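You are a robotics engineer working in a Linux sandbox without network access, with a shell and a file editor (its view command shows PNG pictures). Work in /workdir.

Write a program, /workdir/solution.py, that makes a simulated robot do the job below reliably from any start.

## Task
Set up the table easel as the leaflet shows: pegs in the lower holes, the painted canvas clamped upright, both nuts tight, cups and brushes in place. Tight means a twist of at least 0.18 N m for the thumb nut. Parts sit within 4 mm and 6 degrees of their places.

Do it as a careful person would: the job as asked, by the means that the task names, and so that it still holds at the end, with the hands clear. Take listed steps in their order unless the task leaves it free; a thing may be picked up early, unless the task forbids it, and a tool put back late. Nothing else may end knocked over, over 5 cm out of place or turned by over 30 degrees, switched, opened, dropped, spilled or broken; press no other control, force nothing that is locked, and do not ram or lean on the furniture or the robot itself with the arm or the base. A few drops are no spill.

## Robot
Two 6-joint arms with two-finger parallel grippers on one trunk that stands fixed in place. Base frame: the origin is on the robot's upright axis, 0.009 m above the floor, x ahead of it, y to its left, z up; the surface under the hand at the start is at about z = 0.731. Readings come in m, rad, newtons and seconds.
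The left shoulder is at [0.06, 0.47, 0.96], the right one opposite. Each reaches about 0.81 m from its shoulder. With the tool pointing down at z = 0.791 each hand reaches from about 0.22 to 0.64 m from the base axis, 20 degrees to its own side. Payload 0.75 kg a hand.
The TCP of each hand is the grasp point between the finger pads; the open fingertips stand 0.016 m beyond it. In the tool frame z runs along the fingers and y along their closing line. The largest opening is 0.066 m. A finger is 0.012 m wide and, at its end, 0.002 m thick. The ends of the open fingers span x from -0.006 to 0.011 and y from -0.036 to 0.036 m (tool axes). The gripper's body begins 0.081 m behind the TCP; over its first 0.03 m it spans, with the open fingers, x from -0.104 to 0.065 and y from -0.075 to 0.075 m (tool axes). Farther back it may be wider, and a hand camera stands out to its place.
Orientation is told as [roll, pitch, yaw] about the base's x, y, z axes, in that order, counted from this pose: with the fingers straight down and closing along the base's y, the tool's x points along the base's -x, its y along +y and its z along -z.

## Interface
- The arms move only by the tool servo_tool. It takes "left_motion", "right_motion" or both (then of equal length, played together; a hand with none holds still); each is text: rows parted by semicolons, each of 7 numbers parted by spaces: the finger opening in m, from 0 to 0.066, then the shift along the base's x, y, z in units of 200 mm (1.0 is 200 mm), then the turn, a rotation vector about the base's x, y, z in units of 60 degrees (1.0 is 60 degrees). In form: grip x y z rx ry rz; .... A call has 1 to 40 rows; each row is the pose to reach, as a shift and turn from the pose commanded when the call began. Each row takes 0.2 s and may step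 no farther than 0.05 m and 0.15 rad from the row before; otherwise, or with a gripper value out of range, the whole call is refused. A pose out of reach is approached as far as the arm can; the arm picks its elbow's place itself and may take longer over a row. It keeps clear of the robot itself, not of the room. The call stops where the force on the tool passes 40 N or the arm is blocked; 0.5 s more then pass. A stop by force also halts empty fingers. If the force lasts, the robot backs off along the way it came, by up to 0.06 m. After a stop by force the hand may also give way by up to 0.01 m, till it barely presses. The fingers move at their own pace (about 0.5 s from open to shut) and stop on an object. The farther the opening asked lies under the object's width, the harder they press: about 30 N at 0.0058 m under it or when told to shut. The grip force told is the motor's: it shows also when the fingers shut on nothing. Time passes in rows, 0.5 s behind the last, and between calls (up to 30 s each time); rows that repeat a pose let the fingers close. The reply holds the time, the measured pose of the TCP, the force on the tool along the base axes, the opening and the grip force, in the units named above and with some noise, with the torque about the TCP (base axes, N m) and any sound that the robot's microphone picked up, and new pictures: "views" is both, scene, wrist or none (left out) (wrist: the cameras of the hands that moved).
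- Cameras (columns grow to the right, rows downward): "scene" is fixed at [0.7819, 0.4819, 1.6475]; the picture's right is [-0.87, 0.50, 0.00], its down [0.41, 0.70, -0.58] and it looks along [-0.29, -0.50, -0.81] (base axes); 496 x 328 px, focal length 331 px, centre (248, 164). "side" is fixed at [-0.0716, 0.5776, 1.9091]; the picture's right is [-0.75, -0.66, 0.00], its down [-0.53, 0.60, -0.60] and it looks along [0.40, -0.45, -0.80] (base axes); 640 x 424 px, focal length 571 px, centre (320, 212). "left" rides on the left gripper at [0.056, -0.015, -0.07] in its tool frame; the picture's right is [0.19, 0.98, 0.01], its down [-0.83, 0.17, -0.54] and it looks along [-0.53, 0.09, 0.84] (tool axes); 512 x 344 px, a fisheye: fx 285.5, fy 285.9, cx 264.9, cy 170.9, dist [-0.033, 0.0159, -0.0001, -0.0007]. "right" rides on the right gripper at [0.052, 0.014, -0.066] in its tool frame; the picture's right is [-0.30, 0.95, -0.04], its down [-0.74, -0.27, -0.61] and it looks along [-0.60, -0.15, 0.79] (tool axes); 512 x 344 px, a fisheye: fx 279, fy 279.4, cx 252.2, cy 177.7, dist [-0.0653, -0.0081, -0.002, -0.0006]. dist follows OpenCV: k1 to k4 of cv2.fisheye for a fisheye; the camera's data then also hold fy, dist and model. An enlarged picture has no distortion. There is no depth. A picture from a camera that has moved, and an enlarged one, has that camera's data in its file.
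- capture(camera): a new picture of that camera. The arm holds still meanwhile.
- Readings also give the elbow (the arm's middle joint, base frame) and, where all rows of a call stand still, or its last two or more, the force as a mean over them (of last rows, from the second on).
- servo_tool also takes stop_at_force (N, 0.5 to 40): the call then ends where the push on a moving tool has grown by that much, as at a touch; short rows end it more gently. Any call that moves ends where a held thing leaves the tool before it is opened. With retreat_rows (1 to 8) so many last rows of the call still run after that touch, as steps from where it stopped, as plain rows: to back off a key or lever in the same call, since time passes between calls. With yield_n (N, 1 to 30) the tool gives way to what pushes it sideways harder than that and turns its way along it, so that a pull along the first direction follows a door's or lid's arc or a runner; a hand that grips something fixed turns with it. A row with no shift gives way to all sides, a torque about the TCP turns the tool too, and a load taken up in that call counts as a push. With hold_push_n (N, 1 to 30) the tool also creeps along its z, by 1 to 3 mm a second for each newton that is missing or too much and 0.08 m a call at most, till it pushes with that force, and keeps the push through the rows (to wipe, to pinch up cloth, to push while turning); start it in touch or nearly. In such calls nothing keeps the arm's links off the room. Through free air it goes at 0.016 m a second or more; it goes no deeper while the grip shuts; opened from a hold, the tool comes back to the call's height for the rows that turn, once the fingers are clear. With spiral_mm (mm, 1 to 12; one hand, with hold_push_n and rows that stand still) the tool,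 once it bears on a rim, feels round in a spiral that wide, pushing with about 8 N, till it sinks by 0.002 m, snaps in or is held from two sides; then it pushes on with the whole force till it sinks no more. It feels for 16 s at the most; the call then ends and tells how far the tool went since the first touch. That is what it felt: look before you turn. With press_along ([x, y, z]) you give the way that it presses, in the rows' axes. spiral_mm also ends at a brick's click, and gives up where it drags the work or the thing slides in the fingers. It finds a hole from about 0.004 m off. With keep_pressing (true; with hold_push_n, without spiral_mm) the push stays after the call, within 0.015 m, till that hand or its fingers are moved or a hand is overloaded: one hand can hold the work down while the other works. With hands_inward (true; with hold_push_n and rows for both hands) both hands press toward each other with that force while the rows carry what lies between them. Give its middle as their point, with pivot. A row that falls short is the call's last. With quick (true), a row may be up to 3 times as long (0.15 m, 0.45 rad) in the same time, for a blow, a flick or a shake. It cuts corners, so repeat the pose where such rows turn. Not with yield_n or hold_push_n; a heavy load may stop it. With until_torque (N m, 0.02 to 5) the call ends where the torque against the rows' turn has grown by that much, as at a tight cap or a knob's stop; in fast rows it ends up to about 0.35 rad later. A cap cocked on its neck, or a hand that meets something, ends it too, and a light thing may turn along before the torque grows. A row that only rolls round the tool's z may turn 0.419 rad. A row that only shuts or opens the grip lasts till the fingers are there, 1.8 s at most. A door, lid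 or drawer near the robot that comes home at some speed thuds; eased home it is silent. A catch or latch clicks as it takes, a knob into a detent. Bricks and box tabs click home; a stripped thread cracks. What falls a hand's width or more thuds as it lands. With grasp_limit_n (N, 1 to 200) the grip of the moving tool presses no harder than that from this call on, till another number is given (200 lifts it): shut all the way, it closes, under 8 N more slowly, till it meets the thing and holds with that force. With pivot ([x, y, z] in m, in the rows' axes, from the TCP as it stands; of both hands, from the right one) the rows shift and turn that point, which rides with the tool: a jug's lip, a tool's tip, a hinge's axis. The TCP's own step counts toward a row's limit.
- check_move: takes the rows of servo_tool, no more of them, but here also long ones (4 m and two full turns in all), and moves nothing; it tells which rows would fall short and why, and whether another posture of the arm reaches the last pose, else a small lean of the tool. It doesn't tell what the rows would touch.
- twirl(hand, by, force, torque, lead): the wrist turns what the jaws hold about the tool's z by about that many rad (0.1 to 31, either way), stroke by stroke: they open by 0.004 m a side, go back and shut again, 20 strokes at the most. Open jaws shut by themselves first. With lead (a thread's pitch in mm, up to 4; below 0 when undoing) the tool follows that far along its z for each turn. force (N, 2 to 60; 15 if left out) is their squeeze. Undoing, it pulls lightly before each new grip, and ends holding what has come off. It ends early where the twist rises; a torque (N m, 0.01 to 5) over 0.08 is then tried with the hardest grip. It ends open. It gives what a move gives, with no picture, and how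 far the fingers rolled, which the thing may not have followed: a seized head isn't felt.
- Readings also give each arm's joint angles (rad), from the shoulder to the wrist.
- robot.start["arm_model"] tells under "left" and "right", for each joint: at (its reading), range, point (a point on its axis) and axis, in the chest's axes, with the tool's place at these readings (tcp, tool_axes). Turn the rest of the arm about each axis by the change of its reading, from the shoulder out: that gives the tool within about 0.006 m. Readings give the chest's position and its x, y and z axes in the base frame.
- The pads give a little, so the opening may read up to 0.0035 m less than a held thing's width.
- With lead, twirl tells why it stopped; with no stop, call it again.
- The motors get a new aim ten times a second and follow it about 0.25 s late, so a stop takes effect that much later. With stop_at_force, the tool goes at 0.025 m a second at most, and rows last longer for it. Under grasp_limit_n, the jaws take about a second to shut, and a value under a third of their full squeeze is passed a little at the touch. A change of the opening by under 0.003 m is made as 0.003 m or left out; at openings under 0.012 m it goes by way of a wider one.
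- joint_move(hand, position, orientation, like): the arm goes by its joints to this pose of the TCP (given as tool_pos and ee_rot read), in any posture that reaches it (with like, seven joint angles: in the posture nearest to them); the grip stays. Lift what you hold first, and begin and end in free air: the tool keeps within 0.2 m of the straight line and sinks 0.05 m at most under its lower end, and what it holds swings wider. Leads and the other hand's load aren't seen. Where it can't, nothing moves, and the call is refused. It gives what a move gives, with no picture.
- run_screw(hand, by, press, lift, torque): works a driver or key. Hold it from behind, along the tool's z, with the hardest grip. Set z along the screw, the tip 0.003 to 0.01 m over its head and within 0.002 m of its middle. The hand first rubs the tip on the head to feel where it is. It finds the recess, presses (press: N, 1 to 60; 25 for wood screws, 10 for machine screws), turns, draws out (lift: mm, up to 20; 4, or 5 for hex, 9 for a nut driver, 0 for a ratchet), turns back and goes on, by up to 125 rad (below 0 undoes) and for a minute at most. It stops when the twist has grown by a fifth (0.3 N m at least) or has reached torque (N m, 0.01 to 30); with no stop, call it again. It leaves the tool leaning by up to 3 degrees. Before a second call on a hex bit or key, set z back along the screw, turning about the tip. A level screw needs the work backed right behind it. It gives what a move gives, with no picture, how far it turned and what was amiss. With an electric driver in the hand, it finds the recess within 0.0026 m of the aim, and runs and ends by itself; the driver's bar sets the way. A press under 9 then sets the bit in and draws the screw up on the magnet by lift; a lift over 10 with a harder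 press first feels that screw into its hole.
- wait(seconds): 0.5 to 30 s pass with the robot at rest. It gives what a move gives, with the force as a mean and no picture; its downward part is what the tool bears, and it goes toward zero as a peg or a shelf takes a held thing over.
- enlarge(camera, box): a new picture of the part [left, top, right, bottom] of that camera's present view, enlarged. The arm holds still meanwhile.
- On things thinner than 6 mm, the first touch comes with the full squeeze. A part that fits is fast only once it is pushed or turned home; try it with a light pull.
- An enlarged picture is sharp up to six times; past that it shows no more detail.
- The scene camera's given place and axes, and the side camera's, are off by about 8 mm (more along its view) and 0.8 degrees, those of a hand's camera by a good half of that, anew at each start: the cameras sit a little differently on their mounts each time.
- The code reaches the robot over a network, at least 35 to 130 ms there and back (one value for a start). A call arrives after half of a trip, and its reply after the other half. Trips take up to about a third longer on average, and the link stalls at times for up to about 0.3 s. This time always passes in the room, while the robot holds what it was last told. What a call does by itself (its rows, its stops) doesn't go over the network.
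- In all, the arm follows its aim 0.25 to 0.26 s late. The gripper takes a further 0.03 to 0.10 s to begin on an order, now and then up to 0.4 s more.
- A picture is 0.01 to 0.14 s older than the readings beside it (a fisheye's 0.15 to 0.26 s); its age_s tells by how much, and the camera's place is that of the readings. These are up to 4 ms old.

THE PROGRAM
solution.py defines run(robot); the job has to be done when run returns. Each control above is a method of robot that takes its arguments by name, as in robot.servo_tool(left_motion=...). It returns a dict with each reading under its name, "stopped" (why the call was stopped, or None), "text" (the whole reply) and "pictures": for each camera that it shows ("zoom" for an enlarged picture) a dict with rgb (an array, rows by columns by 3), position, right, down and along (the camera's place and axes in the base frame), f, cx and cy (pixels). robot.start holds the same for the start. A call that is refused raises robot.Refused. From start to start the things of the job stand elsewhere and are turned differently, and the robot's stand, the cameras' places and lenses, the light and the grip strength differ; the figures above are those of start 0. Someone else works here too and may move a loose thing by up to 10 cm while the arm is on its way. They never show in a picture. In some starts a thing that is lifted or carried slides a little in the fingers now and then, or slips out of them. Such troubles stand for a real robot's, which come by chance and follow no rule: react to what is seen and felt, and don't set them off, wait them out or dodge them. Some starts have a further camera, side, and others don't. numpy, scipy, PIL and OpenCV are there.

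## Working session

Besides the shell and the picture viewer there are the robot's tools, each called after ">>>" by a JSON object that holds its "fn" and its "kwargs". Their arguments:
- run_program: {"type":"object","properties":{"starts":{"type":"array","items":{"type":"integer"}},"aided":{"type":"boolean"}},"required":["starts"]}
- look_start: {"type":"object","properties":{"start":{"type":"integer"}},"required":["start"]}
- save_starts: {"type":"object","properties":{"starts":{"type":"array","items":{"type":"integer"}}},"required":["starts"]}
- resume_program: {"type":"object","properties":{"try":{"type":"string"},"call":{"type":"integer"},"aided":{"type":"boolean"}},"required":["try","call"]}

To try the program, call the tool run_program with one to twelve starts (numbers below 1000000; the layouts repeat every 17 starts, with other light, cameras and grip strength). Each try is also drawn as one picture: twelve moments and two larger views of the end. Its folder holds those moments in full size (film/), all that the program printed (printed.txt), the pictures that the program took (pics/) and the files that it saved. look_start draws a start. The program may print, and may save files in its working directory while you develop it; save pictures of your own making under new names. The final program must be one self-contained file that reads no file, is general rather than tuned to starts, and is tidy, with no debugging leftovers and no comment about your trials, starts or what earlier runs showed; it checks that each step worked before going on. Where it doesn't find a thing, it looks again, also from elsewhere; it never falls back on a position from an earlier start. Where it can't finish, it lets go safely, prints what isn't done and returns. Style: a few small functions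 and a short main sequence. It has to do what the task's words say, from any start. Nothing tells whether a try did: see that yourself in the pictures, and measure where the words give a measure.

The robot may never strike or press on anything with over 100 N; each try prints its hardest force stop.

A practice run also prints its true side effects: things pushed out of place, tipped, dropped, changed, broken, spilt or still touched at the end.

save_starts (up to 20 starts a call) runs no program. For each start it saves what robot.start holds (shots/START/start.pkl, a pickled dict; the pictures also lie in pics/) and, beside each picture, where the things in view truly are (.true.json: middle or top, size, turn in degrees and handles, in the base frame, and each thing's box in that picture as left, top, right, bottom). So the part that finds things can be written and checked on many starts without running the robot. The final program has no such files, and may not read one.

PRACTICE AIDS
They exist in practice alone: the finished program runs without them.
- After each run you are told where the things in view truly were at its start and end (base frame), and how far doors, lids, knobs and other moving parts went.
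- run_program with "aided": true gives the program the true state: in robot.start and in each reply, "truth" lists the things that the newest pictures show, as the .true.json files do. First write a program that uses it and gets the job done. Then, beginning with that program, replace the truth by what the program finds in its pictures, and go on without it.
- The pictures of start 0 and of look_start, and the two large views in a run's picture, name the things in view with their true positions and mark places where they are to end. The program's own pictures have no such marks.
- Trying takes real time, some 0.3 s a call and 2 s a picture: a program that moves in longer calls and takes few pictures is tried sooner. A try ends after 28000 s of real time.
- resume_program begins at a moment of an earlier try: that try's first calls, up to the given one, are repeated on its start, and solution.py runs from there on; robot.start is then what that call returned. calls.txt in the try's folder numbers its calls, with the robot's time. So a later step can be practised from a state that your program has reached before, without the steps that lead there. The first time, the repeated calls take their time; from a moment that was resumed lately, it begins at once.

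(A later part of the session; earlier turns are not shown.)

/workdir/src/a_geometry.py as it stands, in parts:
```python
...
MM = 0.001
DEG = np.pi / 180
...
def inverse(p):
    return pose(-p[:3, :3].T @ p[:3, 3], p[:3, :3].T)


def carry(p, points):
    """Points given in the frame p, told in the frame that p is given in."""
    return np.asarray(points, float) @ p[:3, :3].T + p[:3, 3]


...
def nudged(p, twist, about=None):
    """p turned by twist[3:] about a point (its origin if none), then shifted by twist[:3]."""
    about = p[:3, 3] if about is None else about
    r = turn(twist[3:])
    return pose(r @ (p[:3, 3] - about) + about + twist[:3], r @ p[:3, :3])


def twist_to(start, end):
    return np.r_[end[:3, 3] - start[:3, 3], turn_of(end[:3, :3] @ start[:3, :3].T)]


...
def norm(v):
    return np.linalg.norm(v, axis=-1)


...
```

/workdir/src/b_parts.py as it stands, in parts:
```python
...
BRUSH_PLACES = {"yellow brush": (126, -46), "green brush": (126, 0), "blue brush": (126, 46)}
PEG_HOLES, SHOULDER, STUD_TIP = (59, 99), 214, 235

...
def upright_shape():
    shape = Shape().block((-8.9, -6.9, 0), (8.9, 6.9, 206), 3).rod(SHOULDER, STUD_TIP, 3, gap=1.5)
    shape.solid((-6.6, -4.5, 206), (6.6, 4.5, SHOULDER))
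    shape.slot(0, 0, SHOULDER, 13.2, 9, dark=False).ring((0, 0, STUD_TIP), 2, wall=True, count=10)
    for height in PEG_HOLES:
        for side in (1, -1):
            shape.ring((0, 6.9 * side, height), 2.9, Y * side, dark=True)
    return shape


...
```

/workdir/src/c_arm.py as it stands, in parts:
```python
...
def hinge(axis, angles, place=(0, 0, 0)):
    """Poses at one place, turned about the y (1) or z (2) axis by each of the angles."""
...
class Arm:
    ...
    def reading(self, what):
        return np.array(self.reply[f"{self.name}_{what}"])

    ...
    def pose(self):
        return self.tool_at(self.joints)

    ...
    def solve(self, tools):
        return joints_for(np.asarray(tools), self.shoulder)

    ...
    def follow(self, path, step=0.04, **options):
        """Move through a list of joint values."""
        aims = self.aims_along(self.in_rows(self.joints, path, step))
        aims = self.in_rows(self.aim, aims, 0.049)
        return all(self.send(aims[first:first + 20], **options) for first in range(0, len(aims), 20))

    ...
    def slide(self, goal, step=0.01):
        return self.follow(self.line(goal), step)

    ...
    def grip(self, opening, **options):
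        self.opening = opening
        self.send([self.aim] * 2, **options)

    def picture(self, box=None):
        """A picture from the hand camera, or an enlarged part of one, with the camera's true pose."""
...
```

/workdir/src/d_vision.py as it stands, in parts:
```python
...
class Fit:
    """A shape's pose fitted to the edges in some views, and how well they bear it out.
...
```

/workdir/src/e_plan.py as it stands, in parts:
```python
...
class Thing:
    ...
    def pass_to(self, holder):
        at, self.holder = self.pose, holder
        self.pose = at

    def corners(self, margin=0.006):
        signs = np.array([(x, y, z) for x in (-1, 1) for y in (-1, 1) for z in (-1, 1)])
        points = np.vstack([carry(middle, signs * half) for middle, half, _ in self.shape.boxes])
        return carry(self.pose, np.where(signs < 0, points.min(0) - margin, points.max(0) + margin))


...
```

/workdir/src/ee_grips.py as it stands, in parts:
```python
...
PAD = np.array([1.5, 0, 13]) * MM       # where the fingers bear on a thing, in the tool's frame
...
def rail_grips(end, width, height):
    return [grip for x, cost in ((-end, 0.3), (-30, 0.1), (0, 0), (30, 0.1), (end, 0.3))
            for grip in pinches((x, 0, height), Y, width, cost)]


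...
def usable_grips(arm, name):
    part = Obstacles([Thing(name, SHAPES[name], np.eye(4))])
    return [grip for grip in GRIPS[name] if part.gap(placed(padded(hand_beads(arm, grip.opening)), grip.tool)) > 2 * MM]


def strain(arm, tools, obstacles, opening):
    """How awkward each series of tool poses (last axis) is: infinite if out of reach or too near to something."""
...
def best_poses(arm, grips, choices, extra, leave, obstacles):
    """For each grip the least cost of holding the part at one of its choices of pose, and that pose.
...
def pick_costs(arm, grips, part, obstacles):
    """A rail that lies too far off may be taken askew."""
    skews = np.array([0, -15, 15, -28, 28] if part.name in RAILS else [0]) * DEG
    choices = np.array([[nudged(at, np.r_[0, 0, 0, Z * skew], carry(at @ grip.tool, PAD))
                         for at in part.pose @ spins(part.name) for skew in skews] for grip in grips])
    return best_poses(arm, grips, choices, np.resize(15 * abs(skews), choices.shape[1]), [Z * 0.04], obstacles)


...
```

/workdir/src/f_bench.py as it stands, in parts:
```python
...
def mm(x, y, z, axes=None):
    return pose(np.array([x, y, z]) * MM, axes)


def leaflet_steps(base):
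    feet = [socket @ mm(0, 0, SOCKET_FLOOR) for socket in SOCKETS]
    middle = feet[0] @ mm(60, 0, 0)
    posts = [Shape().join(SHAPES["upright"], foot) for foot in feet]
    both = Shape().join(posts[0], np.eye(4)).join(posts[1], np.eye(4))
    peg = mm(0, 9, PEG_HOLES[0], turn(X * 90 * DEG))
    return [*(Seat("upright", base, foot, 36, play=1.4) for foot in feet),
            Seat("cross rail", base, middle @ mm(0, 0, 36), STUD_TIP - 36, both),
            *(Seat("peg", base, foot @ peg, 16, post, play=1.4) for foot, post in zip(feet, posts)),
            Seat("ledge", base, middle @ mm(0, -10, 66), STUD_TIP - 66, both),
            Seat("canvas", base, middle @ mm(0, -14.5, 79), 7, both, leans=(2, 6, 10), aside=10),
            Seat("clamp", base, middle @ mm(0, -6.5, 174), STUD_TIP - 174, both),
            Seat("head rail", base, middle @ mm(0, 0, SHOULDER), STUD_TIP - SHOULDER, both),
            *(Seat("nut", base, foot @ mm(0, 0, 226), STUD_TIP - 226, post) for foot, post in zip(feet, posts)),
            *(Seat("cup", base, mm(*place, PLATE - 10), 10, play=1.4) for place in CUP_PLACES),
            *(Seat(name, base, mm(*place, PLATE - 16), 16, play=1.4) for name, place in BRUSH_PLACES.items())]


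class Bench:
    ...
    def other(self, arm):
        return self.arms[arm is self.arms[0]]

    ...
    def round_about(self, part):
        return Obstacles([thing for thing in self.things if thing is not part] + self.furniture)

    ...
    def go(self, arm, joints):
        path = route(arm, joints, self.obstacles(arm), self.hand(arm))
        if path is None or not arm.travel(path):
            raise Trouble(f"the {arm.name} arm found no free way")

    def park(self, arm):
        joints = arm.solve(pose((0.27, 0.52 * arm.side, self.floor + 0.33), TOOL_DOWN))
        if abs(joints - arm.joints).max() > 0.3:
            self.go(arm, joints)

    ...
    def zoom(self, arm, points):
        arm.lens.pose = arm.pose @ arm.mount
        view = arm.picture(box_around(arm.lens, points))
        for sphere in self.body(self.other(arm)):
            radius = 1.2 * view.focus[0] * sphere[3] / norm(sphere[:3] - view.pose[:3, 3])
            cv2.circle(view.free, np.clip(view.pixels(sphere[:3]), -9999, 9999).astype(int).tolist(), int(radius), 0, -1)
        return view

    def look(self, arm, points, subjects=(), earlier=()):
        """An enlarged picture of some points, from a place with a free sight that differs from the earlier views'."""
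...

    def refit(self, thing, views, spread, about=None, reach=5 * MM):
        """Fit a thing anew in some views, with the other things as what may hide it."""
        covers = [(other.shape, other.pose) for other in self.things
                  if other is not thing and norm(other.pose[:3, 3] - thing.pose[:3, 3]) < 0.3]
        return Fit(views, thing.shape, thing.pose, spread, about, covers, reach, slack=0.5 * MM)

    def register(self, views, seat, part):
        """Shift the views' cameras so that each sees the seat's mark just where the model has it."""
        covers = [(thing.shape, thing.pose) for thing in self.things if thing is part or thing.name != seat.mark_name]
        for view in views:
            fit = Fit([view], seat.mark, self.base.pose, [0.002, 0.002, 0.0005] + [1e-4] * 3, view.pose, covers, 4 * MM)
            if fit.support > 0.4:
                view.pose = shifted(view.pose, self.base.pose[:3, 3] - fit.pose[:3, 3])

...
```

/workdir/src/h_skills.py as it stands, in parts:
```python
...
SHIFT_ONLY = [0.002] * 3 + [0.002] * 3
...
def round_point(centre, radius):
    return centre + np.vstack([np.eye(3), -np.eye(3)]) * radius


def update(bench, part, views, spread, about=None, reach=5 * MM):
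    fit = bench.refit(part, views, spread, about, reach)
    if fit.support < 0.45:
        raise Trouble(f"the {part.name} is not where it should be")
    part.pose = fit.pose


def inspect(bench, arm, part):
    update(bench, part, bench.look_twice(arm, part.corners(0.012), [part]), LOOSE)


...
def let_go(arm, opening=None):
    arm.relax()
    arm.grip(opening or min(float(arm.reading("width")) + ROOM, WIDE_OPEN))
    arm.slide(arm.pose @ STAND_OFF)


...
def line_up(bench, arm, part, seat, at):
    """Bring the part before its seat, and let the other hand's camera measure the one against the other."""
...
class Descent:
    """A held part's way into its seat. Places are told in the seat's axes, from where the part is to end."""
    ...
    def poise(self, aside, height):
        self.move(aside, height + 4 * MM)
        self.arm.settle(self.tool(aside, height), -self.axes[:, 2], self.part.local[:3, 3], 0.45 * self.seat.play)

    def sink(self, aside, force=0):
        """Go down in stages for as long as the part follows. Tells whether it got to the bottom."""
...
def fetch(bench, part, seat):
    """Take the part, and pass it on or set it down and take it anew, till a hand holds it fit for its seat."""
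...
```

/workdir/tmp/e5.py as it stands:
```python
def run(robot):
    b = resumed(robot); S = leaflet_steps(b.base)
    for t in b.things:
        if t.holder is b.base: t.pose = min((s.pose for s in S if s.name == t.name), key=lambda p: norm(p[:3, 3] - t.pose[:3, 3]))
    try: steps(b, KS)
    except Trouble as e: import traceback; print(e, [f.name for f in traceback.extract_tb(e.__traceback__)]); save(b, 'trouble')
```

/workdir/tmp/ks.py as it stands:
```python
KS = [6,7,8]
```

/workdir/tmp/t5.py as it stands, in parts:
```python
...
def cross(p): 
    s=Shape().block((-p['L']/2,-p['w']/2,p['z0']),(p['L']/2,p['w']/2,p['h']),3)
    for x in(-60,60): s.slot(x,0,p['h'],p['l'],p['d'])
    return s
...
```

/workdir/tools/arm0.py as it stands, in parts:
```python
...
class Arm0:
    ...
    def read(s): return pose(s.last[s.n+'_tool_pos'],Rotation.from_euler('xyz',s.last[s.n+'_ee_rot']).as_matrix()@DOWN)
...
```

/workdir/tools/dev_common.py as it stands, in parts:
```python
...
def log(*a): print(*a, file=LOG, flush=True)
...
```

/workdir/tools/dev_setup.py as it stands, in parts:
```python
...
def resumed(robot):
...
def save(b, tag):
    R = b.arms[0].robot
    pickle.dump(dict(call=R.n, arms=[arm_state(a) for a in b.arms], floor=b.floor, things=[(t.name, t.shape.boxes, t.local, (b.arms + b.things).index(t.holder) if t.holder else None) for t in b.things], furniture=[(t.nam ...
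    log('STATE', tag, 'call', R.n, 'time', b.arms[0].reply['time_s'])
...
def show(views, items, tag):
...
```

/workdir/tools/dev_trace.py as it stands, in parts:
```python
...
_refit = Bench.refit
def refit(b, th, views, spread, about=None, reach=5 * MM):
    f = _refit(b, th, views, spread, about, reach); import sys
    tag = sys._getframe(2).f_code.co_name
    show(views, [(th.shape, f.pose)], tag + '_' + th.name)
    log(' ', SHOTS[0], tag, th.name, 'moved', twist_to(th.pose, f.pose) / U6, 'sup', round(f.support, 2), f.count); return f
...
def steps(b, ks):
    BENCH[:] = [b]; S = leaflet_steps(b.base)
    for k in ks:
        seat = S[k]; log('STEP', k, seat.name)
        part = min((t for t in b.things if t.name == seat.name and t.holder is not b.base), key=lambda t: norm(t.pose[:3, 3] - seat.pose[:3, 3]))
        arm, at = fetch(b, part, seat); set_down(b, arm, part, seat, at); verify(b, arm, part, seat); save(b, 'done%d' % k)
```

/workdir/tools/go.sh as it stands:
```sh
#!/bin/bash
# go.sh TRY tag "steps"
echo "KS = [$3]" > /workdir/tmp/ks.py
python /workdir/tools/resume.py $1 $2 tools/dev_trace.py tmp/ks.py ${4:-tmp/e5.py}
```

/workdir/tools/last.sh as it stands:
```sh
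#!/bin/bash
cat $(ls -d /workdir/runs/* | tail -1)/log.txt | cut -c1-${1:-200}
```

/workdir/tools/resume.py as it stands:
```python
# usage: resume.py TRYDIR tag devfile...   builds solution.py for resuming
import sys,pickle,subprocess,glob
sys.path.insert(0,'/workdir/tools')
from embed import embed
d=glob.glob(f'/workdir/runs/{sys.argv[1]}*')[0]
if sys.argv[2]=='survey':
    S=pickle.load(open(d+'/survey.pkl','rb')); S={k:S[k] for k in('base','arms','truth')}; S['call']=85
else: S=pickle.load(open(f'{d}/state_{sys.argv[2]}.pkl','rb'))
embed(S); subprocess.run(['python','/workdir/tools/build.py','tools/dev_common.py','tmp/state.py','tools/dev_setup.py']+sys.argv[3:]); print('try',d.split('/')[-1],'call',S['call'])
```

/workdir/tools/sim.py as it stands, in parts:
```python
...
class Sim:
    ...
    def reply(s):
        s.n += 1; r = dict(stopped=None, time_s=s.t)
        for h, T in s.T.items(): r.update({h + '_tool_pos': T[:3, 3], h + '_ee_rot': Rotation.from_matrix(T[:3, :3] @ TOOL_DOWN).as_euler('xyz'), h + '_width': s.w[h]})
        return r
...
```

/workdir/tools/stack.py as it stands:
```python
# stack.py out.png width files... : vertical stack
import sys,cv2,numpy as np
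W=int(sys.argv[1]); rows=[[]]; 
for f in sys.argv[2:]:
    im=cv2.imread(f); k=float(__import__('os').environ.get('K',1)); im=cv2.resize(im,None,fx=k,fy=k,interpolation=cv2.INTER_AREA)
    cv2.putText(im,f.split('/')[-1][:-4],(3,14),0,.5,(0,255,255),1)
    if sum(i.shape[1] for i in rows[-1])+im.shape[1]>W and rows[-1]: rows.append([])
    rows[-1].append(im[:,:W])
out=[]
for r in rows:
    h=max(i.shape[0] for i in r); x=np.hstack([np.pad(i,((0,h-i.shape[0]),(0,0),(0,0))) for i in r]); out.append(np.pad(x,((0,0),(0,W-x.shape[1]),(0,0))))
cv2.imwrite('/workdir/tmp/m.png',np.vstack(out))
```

View /workdir/tmp/m.png

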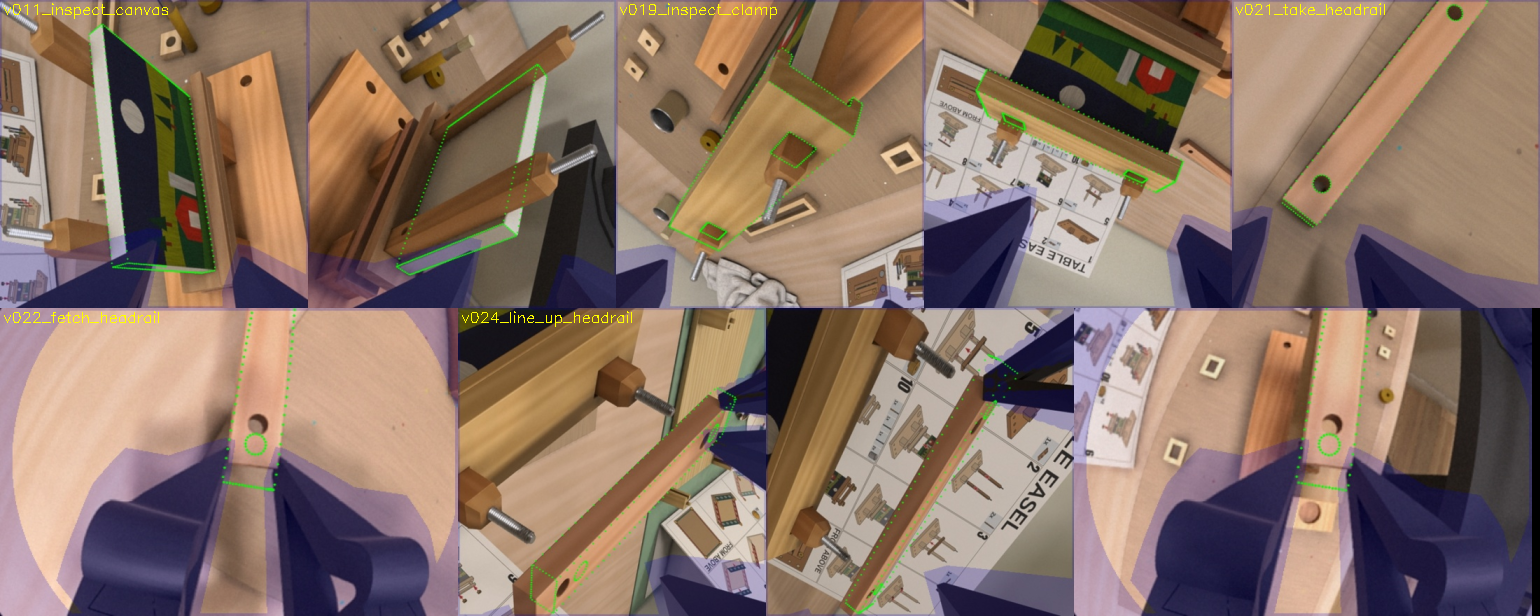

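```bash
cd /workdir && python - <<'E'
s=open('src/f_bench.py').read()
a=s.index('    def refit('); b=s.index('    def register(')
s=s[:a]+'''    def refit(self, thing, views, spread, about=None, reach=5 * MM, tries=1):
        """Fit a thing anew in some views, with the other things as what may hide it; from other guesses if need be."""
        covers = [(other.shape, other.pose) for other in self.things
                  if other is not thing and norm(other.pose[:3, 3] - thing.pose[:3, 3]) < 0.3]
        about = thing.pose if about is None else about
        best = Fit(views, thing.shape, thing.pose, spread, about, covers, reach, 0.5 * MM)
        for _ in range(tries - 1):
            if best.support > 0.72:
                break
            guess = about @ nudged(np.eye(4), self.chance.normal(size=6) * spread * 1.5) @ inverse(about) @ thing.pose
            fit = Fit(views, thing.shape, guess, spread, about, covers, 2 * reach, 0.5 * MM)
            fit = Fit(views, thing.shape, fit.pose, spread, about, covers, reach, 0.5 * MM)
            if fit.support > best.support + 0.05:
                best = fit
        return best

'''+s[b:]
open('src/f_bench.py','w').write(s)
s=open('src/h_skills.py').read()
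s=s.replace("fit = bench.refit(part, views, spread, about, reach)\n","fit = bench.refit(part, views, spread, about, reach, tries=8)\n")
open('src/h_skills.py','w').write(s)
s=open('tools/dev_trace.py').read()
s=s.replace("def refit(b, th, views, spread, about=None, reach=5 * MM):\n    f = _refit(b, th, views, spread, about, reach)","def refit(b, th, views, *a, **k):\n    f = _refit(b, th, views, *a, **k)")
open('tools/dev_trace.py','w').write(s)
s=open('src/ee_grips.py').read()
s=s.replace('''    return best_poses(arm, grips, choices, np.resize(15 * abs(skews), choices.shape[1]), [Z * 0.04], obstacles)''','''    outmost = np.array([[abs(carry(grip.tool, PAD)[0]) > 0.065] for grip in grips])
    return best_poses(arm, grips, choices, np.resize(abs(skews), choices.shape[1]) * (15 + 30 * outmost), [Z * 0.04], obstacles)''')
s=s.replace("((-end, 0.3), (-30, 0.1), (0, 0), (30, 0.1), (end, 0.3))","((-end, 0.3), (-56, 0.3), (-30, 0.1), (0, 0), (30, 0.1), (56, 0.3), (end, 0.3))")
open('src/ee_grips.py','w').write(s)
E
cat > tmp/e4.py <<'E'
def run(robot):
    b = resumed(robot); steps(b, [8]); seat = leaflet_steps(b.base)[9]
    part = min((t for t in b.things if t.name == seat.name and t.holder is not b.base), key=lambda t: norm(t.pose[:3, 3] - seat.pose[:3, 3]))
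    arm, at = fetch(b, part, seat); at = line_up(b, arm, part, seat, at); save(b, 'hover')
    d = Descent(arm, part, seat, at); d.poise((0, 0), seat.depth + .003); d.sink((0, 0))
    v = b.look(b.other(arm), round_point(part.pose[:3, 3], .025), b.things); show([v], [(part.shape, part.pose), (seat.mark, b.base.pose)], 'nut'); save(b, 'on')
E
tools/go.sh 030 done7 "" tmp/e4.py
```

```text
1574 lines
try 030_start0 call 629
```

>>> {"fn": "resume_program", "kwargs": {"try": "030_start0", "call": 629}}

```text
start 0: the program ran to its end; ended at 1147 s after 98 calls; force stops 0; side effects: easel nut0 is still touched; picture: runs/031_start0/film.png
truly, at the start (base frame, m): easel base middle [0.469, -0.031, 0.768], turned -83.0 degrees; easel upright middle [0.635, 0.056, 0.854], turned 87.0 degrees; rest peg middle [0.364, -0.325, 0.754], turned -155.0 degrees; easel upright middle [0.603, -0.083, 0.854], turned 98.0 degrees; rest peg middle [0.355, 0.012, 0.754], turned 116.0 degrees; cross rail middle [0.375, 0.284, 0.744], turned 65.0 degrees; picture ledge middle [0.467, 0.24, 0.747], turned 76.0 degrees; top clamp middle [0.567, 0.263, 0.747], turned -106.0 degrees; head rail middle [0.663, 0.224, 0.743], turned -98.0 degrees; painted canvas middle [0.623, -0.319, 0.787], turned 87.0 degrees; dipper cup middle [0.415, -0.284, 0.756], turned 107.0 degrees; dipper cup middle [0.499, -0.517, 0.75], turned -92.0 degrees; blue stencil brush middle [0.53, -0.293, 0.797], turned -135.0 degrees; green stencil brush middle [0.514, -0.401, 0.792], turned -108.0 degrees; yellow stencil brush middle [0.503, -0.238, 0.787], turned -61.0 degrees; thumb nut middle [0.336, -0.142, 0.744], turned -28.0 degrees
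truly, at the end (base frame, m): easel base middle [0.467, -0.033, 0.768], turned -83.0 degrees; easel upright middle [0.475, 0.028, 0.877], turned 97.0 degrees; easel upright middle [0.491, -0.091, 0.877], turned 97.0 degrees; cross rail middle [0.47, -0.033, 0.803], turned 97.0 degrees; picture ledge middle [0.466, -0.033, 0.837], turned -83.0 degrees; top clamp middle [0.488, -0.031, 0.942], turned -83.0 degrees; head rail middle [0.5, -0.03, 0.976], turned -82.0 degrees; painted canvas middle [0.472, -0.032, 0.89], turned -83.0 degrees; dipper cup middle [0.416, -0.284, 0.756], turned 107.0 degrees; dipper cup middle [0.499, -0.517, 0.75], turned -92.0 degrees; blue stencil brush middle [0.53, -0.293, 0.797], turned -135.0 degrees; green stencil brush middle [0.514, -0.4, 0.792], turned -108.0 degrees; yellow stencil brush middle [0.503, -0.238, 0.787], turned -61.0 degrees; thumb nut middle [0.495, 0.031, 0.996], turned -69.0 degrees; easel project board middle [0.505, -0.036, 0.74], turned -93.0 degrees; easel leaflet middle [0.829, -0.09, 0.863], turned -81.0 degrees
head rail [ 0.68  1.15 -1.99 -0.17 -0.11 -0.04]
```

```bash
cd /workdir && tools/last.sh;  K=0.7 python tools/stack.py 1540 $(ls $(ls -d runs/* | tail -1)/v*.jpg | tail -8)
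```

```text
STEP 8 head rail
  1 inspect head rail moved [ 1.58 -0.99 -1.01  0.02  0.13 -0.41] sup 0.96 327
  plan head rail 9.89 left pad [-56.    0.    8.7] z [ 0.59  0.   -0.81] y [-0. -1. -0.] seat
  2 take head rail moved [-0.25  0.2   0.02  0.01 -0.   -0.01] sup 0.94 129
  3 fetch head rail moved [ 0.44 -0.84 -0.18  0.09  0.03 -0.  ] sup 0.3 66
  plan head rail 0.7 left pad [-56.    0.    8.7] z [ 0.59  0.   -0.81] y [-0. -1. -0.] seat
  4 line_up base moved [-0.65  1.24 -0.    0.   -0.   -0.01] sup 0.86 373
  5 line_up head rail moved [ 1.92 -5.33  4.13  0.31  0.02  0.35] sup 0.76 383
  6 register [array([-1.  ,  1.04, -0.85]), array([ 0.03, -0.26, -0.67])]
  7 line_up head rail moved [-0.48  0.96 -1.12  0.02 -0.    0.04] sup 0.78 319
STATE hover667 call 667 time 1051.0
    sink [0. 0.] 0 [ 0.59  0.37 24.52] -> [-0.53  0.19 -1.05] [ 0.19  0.04 -0.17] F [4.64 5.44 1.76] w 21.2 1057.9
  8 inspect head rail moved [ 0.86 -0.58 -2.16 -0.14  0.16 -0.02] sup 0.87 278
VERIFY head rail [ 0.68  1.15 -1.99 -0.17 -0.11 -0.04]
STATE done8 call 683 time 1068.2
  9 inspect nut moved [-0.84  0.43  0.09  0.06  0.11 -0.19] sup 0.88 166
  plan nut 1.15 right pad [ 0.  0. 10.] z [ 0.81  0.   -0.59] y [0. 1. 0.] seat
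  10 take nut moved [ 0.61  0.24  0.47 -0.   -0.    0.  ] sup 0.84 78
  11 fetch nut moved [-0.48  0.25 -0.2   0.85  0.27 -0.  ] sup 0.71 26
  plan nut 0.34 right pad [-0.23 -0.38 10.21] z [ 0.8  0.  -0.6] y [-0.  1.  0.] seat
  12 line_up base moved [-0.29 -0.74 -0.    0.   -0.   -0.1 ] sup 0.93 514
  13 line_up nut moved [ 0.06 -1.55  0.19 -0.88  0.38  0.14] sup 0.86 106
  14 register [array([0., 0., 0.]), array([-0.32, -0.48, -0.93])]
  15 line_up nut moved [ 0.02 -0.79 -1.02  0.01  0.   -0.  ] sup 0.78 85
STATE hover call 719 time 1136.2
    sink [0. 0.] 0 [-0.48  0.49 10.73] -> [-0.56 -0.77  3.66] [0.52 0.53 0.07] F [-1.93  4.3   3.09] w 25.5 1140.9
STATE on call 727 time 1146.6
```

View /workdir/tmp/m.png

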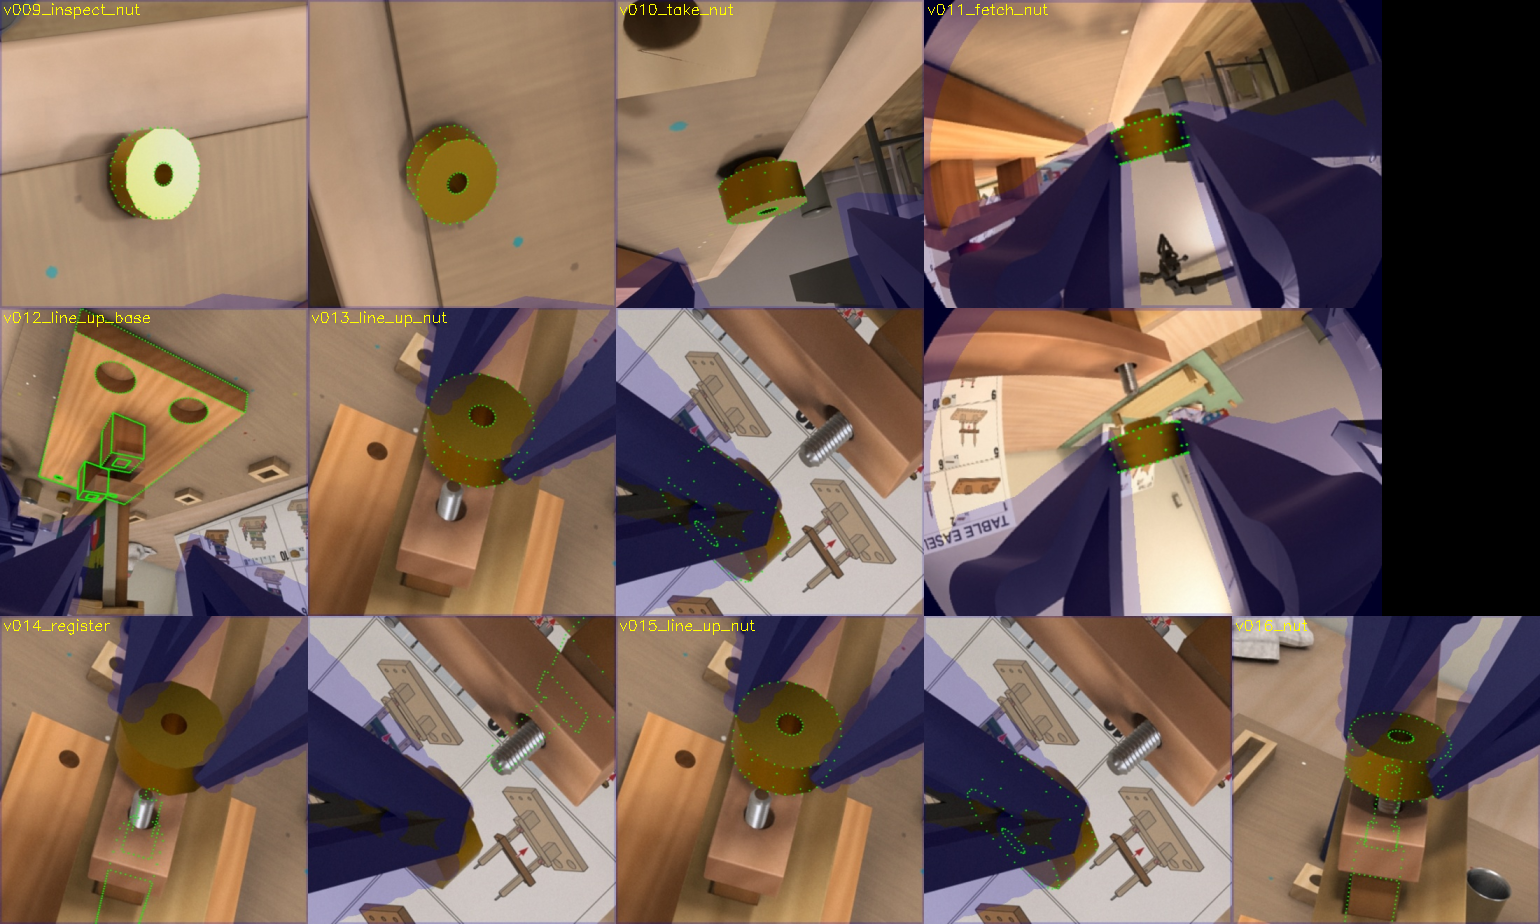

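```bash
cd /workdir && python - <<'E'
s=open('src/b_parts.py').read()
s=s.replace("(59, 99), 214, 235","(59, 99), 212.2, 235").replace("6.9, 206), 3)","6.9, 204.5), 3)").replace("-4.5, 206)","-4.5, 204.5)")
open('src/b_parts.py','w').write(s)
s=open('src/f_bench.py').read()
s=s.replace("mm(0, 0, 226), STUD_TIP - 226","mm(0, 0, SHOULDER + 12), STUD_TIP - SHOULDER - 12").replace("mm(0, -6.5, 174), STUD_TIP - 174","mm(0, -6.5, 172.5), STUD_TIP - 172.5").replace("mm(0, -14.5, 79)","mm(0, -14, 78.5)").replace("mm(0, -10, 66), STUD_TIP - 66","mm(0, -10, 65.5), STUD_TIP - 65.5").replace("mm(0, 0, 36), STUD_TIP - 36","mm(0, 0, 35.4), STUD_TIP - 35.4").replace("foot, 36, play","foot, 35.4, play")
open('src/f_bench.py','w').write(s)
E
cat > src/i_nuts.py <<'E'


# ---------------------------------------------------------------- turning the nuts

def best_stroke(bench, nut):
    """The arm, and the tool's poses in the nut's frame, for a long clockwise stroke at a small slant."""
    obstacles, options = bench.round_about(nut), []
    for arm in bench.arms:
        for grip in usable_grips(arm, "nut"):
            tools = hinge(2, -np.arange(48) * 15 * DEG) @ grip.tool
            costs = strain(arm, nut.pose @ np.stack([tools, np.roll(tools, -1, 0)], 1)[:24], obstacles, grip.opening)
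            for first, count in np.ndindex(24, 13):
                worst = np.roll(costs, -first)[:count].max(initial=0)
                options.append((10 * grip.cost + worst + 12 / (count + 0.1), arm, tools[first:first + count + 1]))
    return min(options, key=lambda option: option[0])[1:]
E
cat > tmp/e4.py <<'E'
def run(robot):
    b = resumed(robot); seat = leaflet_steps(b.base)[9]; R = b.arms[1]; nut = next(t for t in b.things if t.holder is R)
    nut.pass_to(b.base); let_go(R); b.park(R); nut.pose = seat.pose @ mm(0, 0, 7)
    A, tools = best_stroke(b, nut); log(A.name, len(tools), tools[0][:3, 2])
    inspect(b, A, nut); p = carry(inverse(seat.pose), nut.pose[:3, 3]); log(p / MM); nut.pose = seat.pose @ pose(p)
    A.opening = .036; b.go(A, A.solve(nut.pose @ tools[0] @ pose(-Z * .02))); save(b, 'ready')
    for k in range(STROKES):
        path = A.solve(nut.pose @ mm(0, 0, -min(k * (len(tools) - 1) / 24, 6.5)) @ tools)
        A.follow([path[0]] if k == 0 else path[::-1]); A.grip(0, grasp_limit_n=12)
        ok = A.follow(path[1:], .025, until_torque=.3)
        T, F = A.reading('ft_torque'), A.reading('wrist_force')
        log(k, ok, 'w', round(A.reading('width') / MM, 1), A.reading('grasp_force'), 'Tz', round(T @ A.pose[:3, 2], 3), 'Ta', round((T + np.cross(A.pose[:3, 3] - nut.pose[:3, 3], F)) @ nut.pose[:3, 2], 3), F, carry(inverse(seat.pose) @ A.pose, PAD) / MM, A.reply['time_s'])
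        A.grip(.036)
        if k % 4 == 3: save(b, 'k%d' % k); f = b.refit(nut, [b.zoom(A, nut.corners(.01))], SHIFT_ONLY); log('   nut', carry(inverse(seat.pose), f.pose[:3, 3]) / MM)
    A.slide(A.pose @ pose(-Z * .02)); inspect(b, A, nut); log(carry(inverse(seat.pose), nut.pose[:3, 3]) / MM)
STROKES = 20
E
tools/go.sh 031 on "" tmp/e4.py
```

```text
1599 lines
try 031_start0 call 727
```

>>> {"fn": "resume_program", "kwargs": {"try": "031_start0", "call": 727}}

```text
start 0: the program ran to its end; ended at 1433 s after 131 calls; force stops 0; side effects: none; picture: runs/032_start0/film.png
truly, at the start (base frame, m): easel base middle [0.469, -0.031, 0.768], turned -83.0 degrees; easel upright middle [0.635, 0.056, 0.854], turned 87.0 degrees; rest peg middle [0.364, -0.325, 0.754], turned -155.0 degrees; easel upright middle [0.603, -0.083, 0.854], turned 98.0 degrees; rest peg middle [0.355, 0.012, 0.754], turned 116.0 degrees; cross rail middle [0.375, 0.284, 0.744], turned 65.0 degrees; picture ledge middle [0.467, 0.24, 0.747], turned 76.0 degrees; top clamp middle [0.567, 0.263, 0.747], turned -106.0 degrees; head rail middle [0.663, 0.224, 0.743], turned -98.0 degrees; painted canvas middle [0.623, -0.319, 0.787], turned 87.0 degrees; dipper cup middle [0.415, -0.284, 0.756], turned 107.0 degrees; dipper cup middle [0.499, -0.517, 0.75], turned -92.0 degrees; blue stencil brush middle [0.53, -0.293, 0.797], turned -135.0 degrees; green stencil brush middle [0.514, -0.401, 0.792], turned -108.0 degrees; yellow stencil brush middle [0.503, -0.238, 0.787], turned -61.0 degrees; thumb nut middle [0.336, -0.142, 0.744], turned -28.0 degrees
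truly, at the end (base frame, m): easel base middle [0.467, -0.033, 0.768], turned -83.0 degrees; easel upright middle [0.476, 0.029, 0.877], turned 97.0 degrees; rest peg middle [0.472, -0.093, 0.82], turned 134.0 degrees; easel upright middle [0.491, -0.091, 0.877], turned 97.0 degrees; rest peg middle [0.457, 0.027, 0.82], turned -79.0 degrees; cross rail middle [0.47, -0.032, 0.803], turned 97.0 degrees; picture ledge middle [0.466, -0.033, 0.837], turned -83.0 degrees; top clamp middle [0.49, -0.03, 0.942], turned -83.0 degrees; head rail middle [0.503, -0.027, 0.976], turned -83.0 degrees; painted canvas middle [0.473, -0.032, 0.89], turned -83.0 degrees; dipper cup middle [0.416, -0.284, 0.756], turned 107.0 degrees; dipper cup middle [0.499, -0.517, 0.75], turned -92.0 degrees; blue stencil brush middle [0.53, -0.293, 0.797], turned -135.0 degrees; green stencil brush middle [0.514, -0.4, 0.792], turned -108.0 degrees; yellow stencil brush middle [0.503, -0.238, 0.787], turned -61.0 degrees; thumb nut middle [0.497, 0.033, 0.989], turned 6.0 degrees
```

```bash
cd /workdir && tools/last.sh 260
```

```text
left 8 [-0.    0.74 -0.67]
  1 inspect nut moved [ 1.99  1.75 -1.16  0.57  0.6   5.7 ] sup 0.91 166
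[-1.5   2.36  6.23]
STATE ready call 741 time 1166.6
0 True w 25.8 11.3 Tz 0.058 Ta 0.102 [-4.6  1.8  0.7] [-1.54  1.29 16.24] 1174.4
1 True w 26.4 11.6 Tz 0.02 Ta 0.107 [-3.5  1.7  0. ] [-1.76  2.28 15.28] 1187.3
2 True w 25.8 12.1 Tz 0.028 Ta 0.098 [-3.6  3.8 -0.2] [-1.79  2.19 15.06] 1200.5
3 True w 26.4 11.0 Tz 0.081 Ta 0.08 [-5.   2.6  0.2] [-2.49  2.27 13.97] 1213.8
STATE k3 call 761 time 1215.8
  2 <module> nut moved [-0.42  0.61 -0.58 -0.01  0.   -0.  ] sup 0.78 46
   nut [-2.15  2.12  5.6 ]
4 True w 25.8 11.7 Tz 0.042 Ta 0.091 [-5.4  2.3  0.5] [-1.55  2.13 13.18] 1228.2
5 True w 26.4 11.6 Tz 0.035 Ta 0.124 [-4.4  1.8  0.5] [-1.72  1.67 12.79] 1241.1
6 True w 25.8 10.9 Tz 0.051 Ta 0.127 [-4.3  2.1  0.5] [-2.8   1.9  12.24] 1253.6
7 True w 26.4 11.6 Tz 0.057 Ta 0.096 [-4.5  2.3  0.6] [-2.57  1.31 12.12] 1265.8
STATE k7 call 783 time 1267.4
  3 <module> nut moved [-0.74  0.78 -1.66 -0.01  0.01  0.  ] sup 0.76 44
   nut [-2.36  2.01  4.49]
8 True w 25.8 11.9 Tz 0.076 Ta 0.09 [-3.8  2.  -0.2] [-2.73  1.55 12.58] 1279.7
9 True w 26.4 11.4 Tz 0.033 Ta 0.123 [-4.1  1.5  1. ] [-2.65  2.11 12.61] 1292.1
10 True w 25.8 11.8 Tz 0.035 Ta 0.106 [-4.6  0.8 -0.2] [-3.54  1.75 11.68] 1304.8
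11 True w 26.4 11.7 Tz -0.002 Ta 0.109 [-4.6  1.8 -0.2] [-2.62  2.   10.83] 1317.2
STATE k11 call 805 time 1318.6
  4 <module> nut moved [-0.69  0.3  -2.73 -0.    0.01 -0.  ] sup 0.79 44
   nut [-1.88  2.19  3.44]
12 True w 25.8 11.5 Tz -0.004 Ta 0.134 [-4.7  1.6 -1.2] [-2.32  2.05 10.31] 1331.2
13 True w 26.4 11.7 Tz 0.011 Ta 0.118 [-4.5  1.8 -0.1] [-2.19  1.45  9.13] 1343.9
14 True w 26.1 11.1 Tz 0.027 Ta 0.094 [-4.2  1.8  0.8] [-2.61  1.19 10.18] 1356.5
15 True w 26.1 11.0 Tz -0.031 Ta 0.07 [-3.8  2.   0.6] [-2.03  2.22  9.65] 1369.5
STATE k15 call 827 time 1370.6
  5 <module> nut moved [-0.4   0.31 -0.97  0.    0.    0.  ] sup 0.37 45
   nut [-1.85  2.17  5.22]
16 True w 26.1 11.7 Tz 0.044 Ta 0.083 [-4.2  2.3 -0.2] [-2.65  1.89  9.18] 1382.6
17 True w 25.8 10.7 Tz 0.005 Ta 0.129 [-3.8  1.6 -0.1] [-2.64  1.87  9.3 ] 1395.3
18 True w 26.4 12.0 Tz 0.024 Ta 0.112 [-4.4  2.4 -0.1] [-1.85  2.19  8.22] 1407.8
19 True w 25.8 11.6 Tz 0.025 Ta 0.082 [-3.6  2.2 -0.2] [-2.79  1.74  8.74] 1420.8
STATE k19 call 849 time 1422.4
  6 <module> nut moved [-0.12  0.31 -0.88 -0.    0.    0.  ] sup 0.37 43
   nut [-1.82  2.43  5.35]
  7 inspect nut moved [-2.71  0.11  0.05  0.05  0.97  2.62] sup 0.61 166
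[-1.94 -0.28  5.82]
```

```bash
cd /workdir && ls runs | tail -3 && cat > tmp/e4.py <<'E'
def run(robot):
    b = resumed(robot); seat = leaflet_steps(b.base)[9]; nut = next(t for t in b.things if t.name == 'nut')
    p = carry(inverse(seat.pose), nut.pose[:3, 3]); nut.pose = seat.pose @ mm(0, 0, 7)
    A, tools = best_stroke(b, nut); nut.pose = seat.pose @ pose(p * (1, 1, 0))
    for k in range(8):
        path = A.solve(nut.pose @ tools)
        A.follow(path[::-1]); A.grip(0, grasp_limit_n=12)
        ok = A.follow(path[1:], .025, until_torque=.3)
        T, F = A.reading('ft_torque'), A.reading('wrist_force')
        log(k, ok, 'w', round(A.reading('width') / MM, 1), A.reading('grasp_force'), 'Tz', round(T @ A.pose[:3, 2], 3), 'Ta', round((T + np.cross(A.pose[:3, 3] - nut.pose[:3, 3], F)) @ nut.pose[:3, 2], 3), F, carry(inverse(seat.pose) @ A.pose, PAD) / MM, twist_to(nut.pose @ tools[0], A.pose)[3:] @ nut.pose[:3, :3] / DEG)
        A.grip(.036)
        save(b, 'k%d' % k); v = A.picture(); f = b.refit(nut, [v], SHIFT_ONLY); log('   nut', carry(inverse(seat.pose), f.pose[:3, 3]) / MM)
        if not ok: break
    A.slide(A.pose @ pose(-Z * .02)); inspect(b, A, nut); log(carry(inverse(seat.pose), nut.pose[:3, 3]) / MM); save(b, 'done9')
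E
tools/go.sh 032 k19 "" tmp/e4.py
```

```text
030_start0
031_start0
032_start0
1597 lines
try 032_start0 call 849
```

>>> {"fn": "resume_program", "kwargs": {"try": "032_start0", "call": 849}}

```text
start 0: the program ran to its end; ended at 1511 s after 46 calls; force stops 0; side effects: none; picture: runs/033_start0/film.png
truly, at the start (base frame, m): easel base middle [0.469, -0.031, 0.768], turned -83.0 degrees; easel upright middle [0.635, 0.056, 0.854], turned 87.0 degrees; rest peg middle [0.364, -0.325, 0.754], turned -155.0 degrees; easel upright middle [0.603, -0.083, 0.854], turned 98.0 degrees; rest peg middle [0.355, 0.012, 0.754], turned 116.0 degrees; cross rail middle [0.375, 0.284, 0.744], turned 65.0 degrees; picture ledge middle [0.467, 0.24, 0.747], turned 76.0 degrees; top clamp middle [0.567, 0.263, 0.747], turned -106.0 degrees; head rail middle [0.663, 0.224, 0.743], turned -98.0 degrees; painted canvas middle [0.623, -0.319, 0.787], turned 87.0 degrees; dipper cup middle [0.415, -0.284, 0.756], turned 107.0 degrees; dipper cup middle [0.499, -0.517, 0.75], turned -92.0 degrees; blue stencil brush middle [0.53, -0.293, 0.797], turned -135.0 degrees; green stencil brush middle [0.514, -0.401, 0.792], turned -108.0 degrees; yellow stencil brush middle [0.503, -0.238, 0.787], turned -61.0 degrees; thumb nut middle [0.336, -0.142, 0.744], turned -28.0 degrees
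truly, at the end (base frame, m): easel base middle [0.481, -0.028, 0.768], turned -89.0 degrees; easel upright middle [0.495, 0.032, 0.877], turned 91.0 degrees; easel upright middle [0.498, -0.088, 0.877], turned 91.0 degrees; rest peg middle [0.476, 0.032, 0.82], turned -84.0 degrees; cross rail middle [0.484, -0.028, 0.803], turned 91.0 degrees; picture ledge middle [0.479, -0.028, 0.837], turned -89.0 degrees; top clamp middle [0.503, -0.028, 0.942], turned -89.0 degrees; head rail middle [0.515, -0.027, 0.976], turned -88.0 degrees; painted canvas middle [0.486, -0.028, 0.89], turned -89.0 degrees; dipper cup middle [0.416, -0.284, 0.756], turned 107.0 degrees; dipper cup middle [0.499, -0.517, 0.75], turned -92.0 degrees; blue stencil brush middle [0.53, -0.293, 0.797], turned -135.0 degrees; green stencil brush middle [0.514, -0.4, 0.792], turned -108.0 degrees; yellow stencil brush middle [0.503, -0.238, 0.787], turned -61.0 degrees; thumb nut middle [0.516, 0.032, 0.989], turned -88.0 degrees; thumb nut middle [0.477, -0.286, 0.744], turned 77.0 degrees
```

```bash
cd /workdir && tools/last.sh 360 | grep -v "moved"
```

```text
0 True w 26.4 11.0 Tz -0.063 Ta 0.193 [-5.   2.5  0.4] [-0.61  0.74  7.15] [  -0.38   -0.2  -104.46]
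STATE k0 call 857 time 1437.3
   nut [-1.2   1.98  0.4 ]
1 True w 25.8 11.9 Tz -0.095 Ta 0.267 [-4.9  1.5  0.2] [-1.43  0.86  7.35] [  -0.54   -0.01 -104.67]
STATE k1 call 864 time 1453.1
   nut [-1.38  2.07  0.5 ]
2 True w 25.8 10.3 Tz -0.079 Ta 0.224 [-5.   1.9  0.2] [-2.08  1.11  7.62] [  -0.4    -0.17 -104.63]
STATE k2 call 871 time 1469.1
   nut [-1.25  2.22  0.4 ]
3 True w 25.2 12.0 Tz -0.126 Ta 0.269 [-4.1  4.   0.1] [-6.89  6.55  8.74] [  -0.39   -0.02 -103.73]
STATE k3 call 878 time 1485.7
   nut [-1.76  2.23  0.49]
CALL 883 servo_tool  [('stopped', 'stopped in row 10 (left hand): the held thing left the tool; the commanded pose is now the measured one'), ('time_s', 1495.7), ("left joints allow a turn about the tool's z of", [3.142, -2.967]), ('stops so far', '1, the hardest at 51 N'), ('stopped in row 10 (left hand)', 'the held thing left the tool; the commanded pose i
4 False w 0.0 0.1 Tz 0.026 Ta -0.016 [ 2.1 -1.2  0.1] [-4.18  2.92  6.77] [ -0.69   0.14 -47.18]
STATE k4 call 884 time 1496.9
   nut [-1.59  2.4  -0.82]
[-2.16  3.5  -1.54]
STATE done9 call 895 time 1510.5
```

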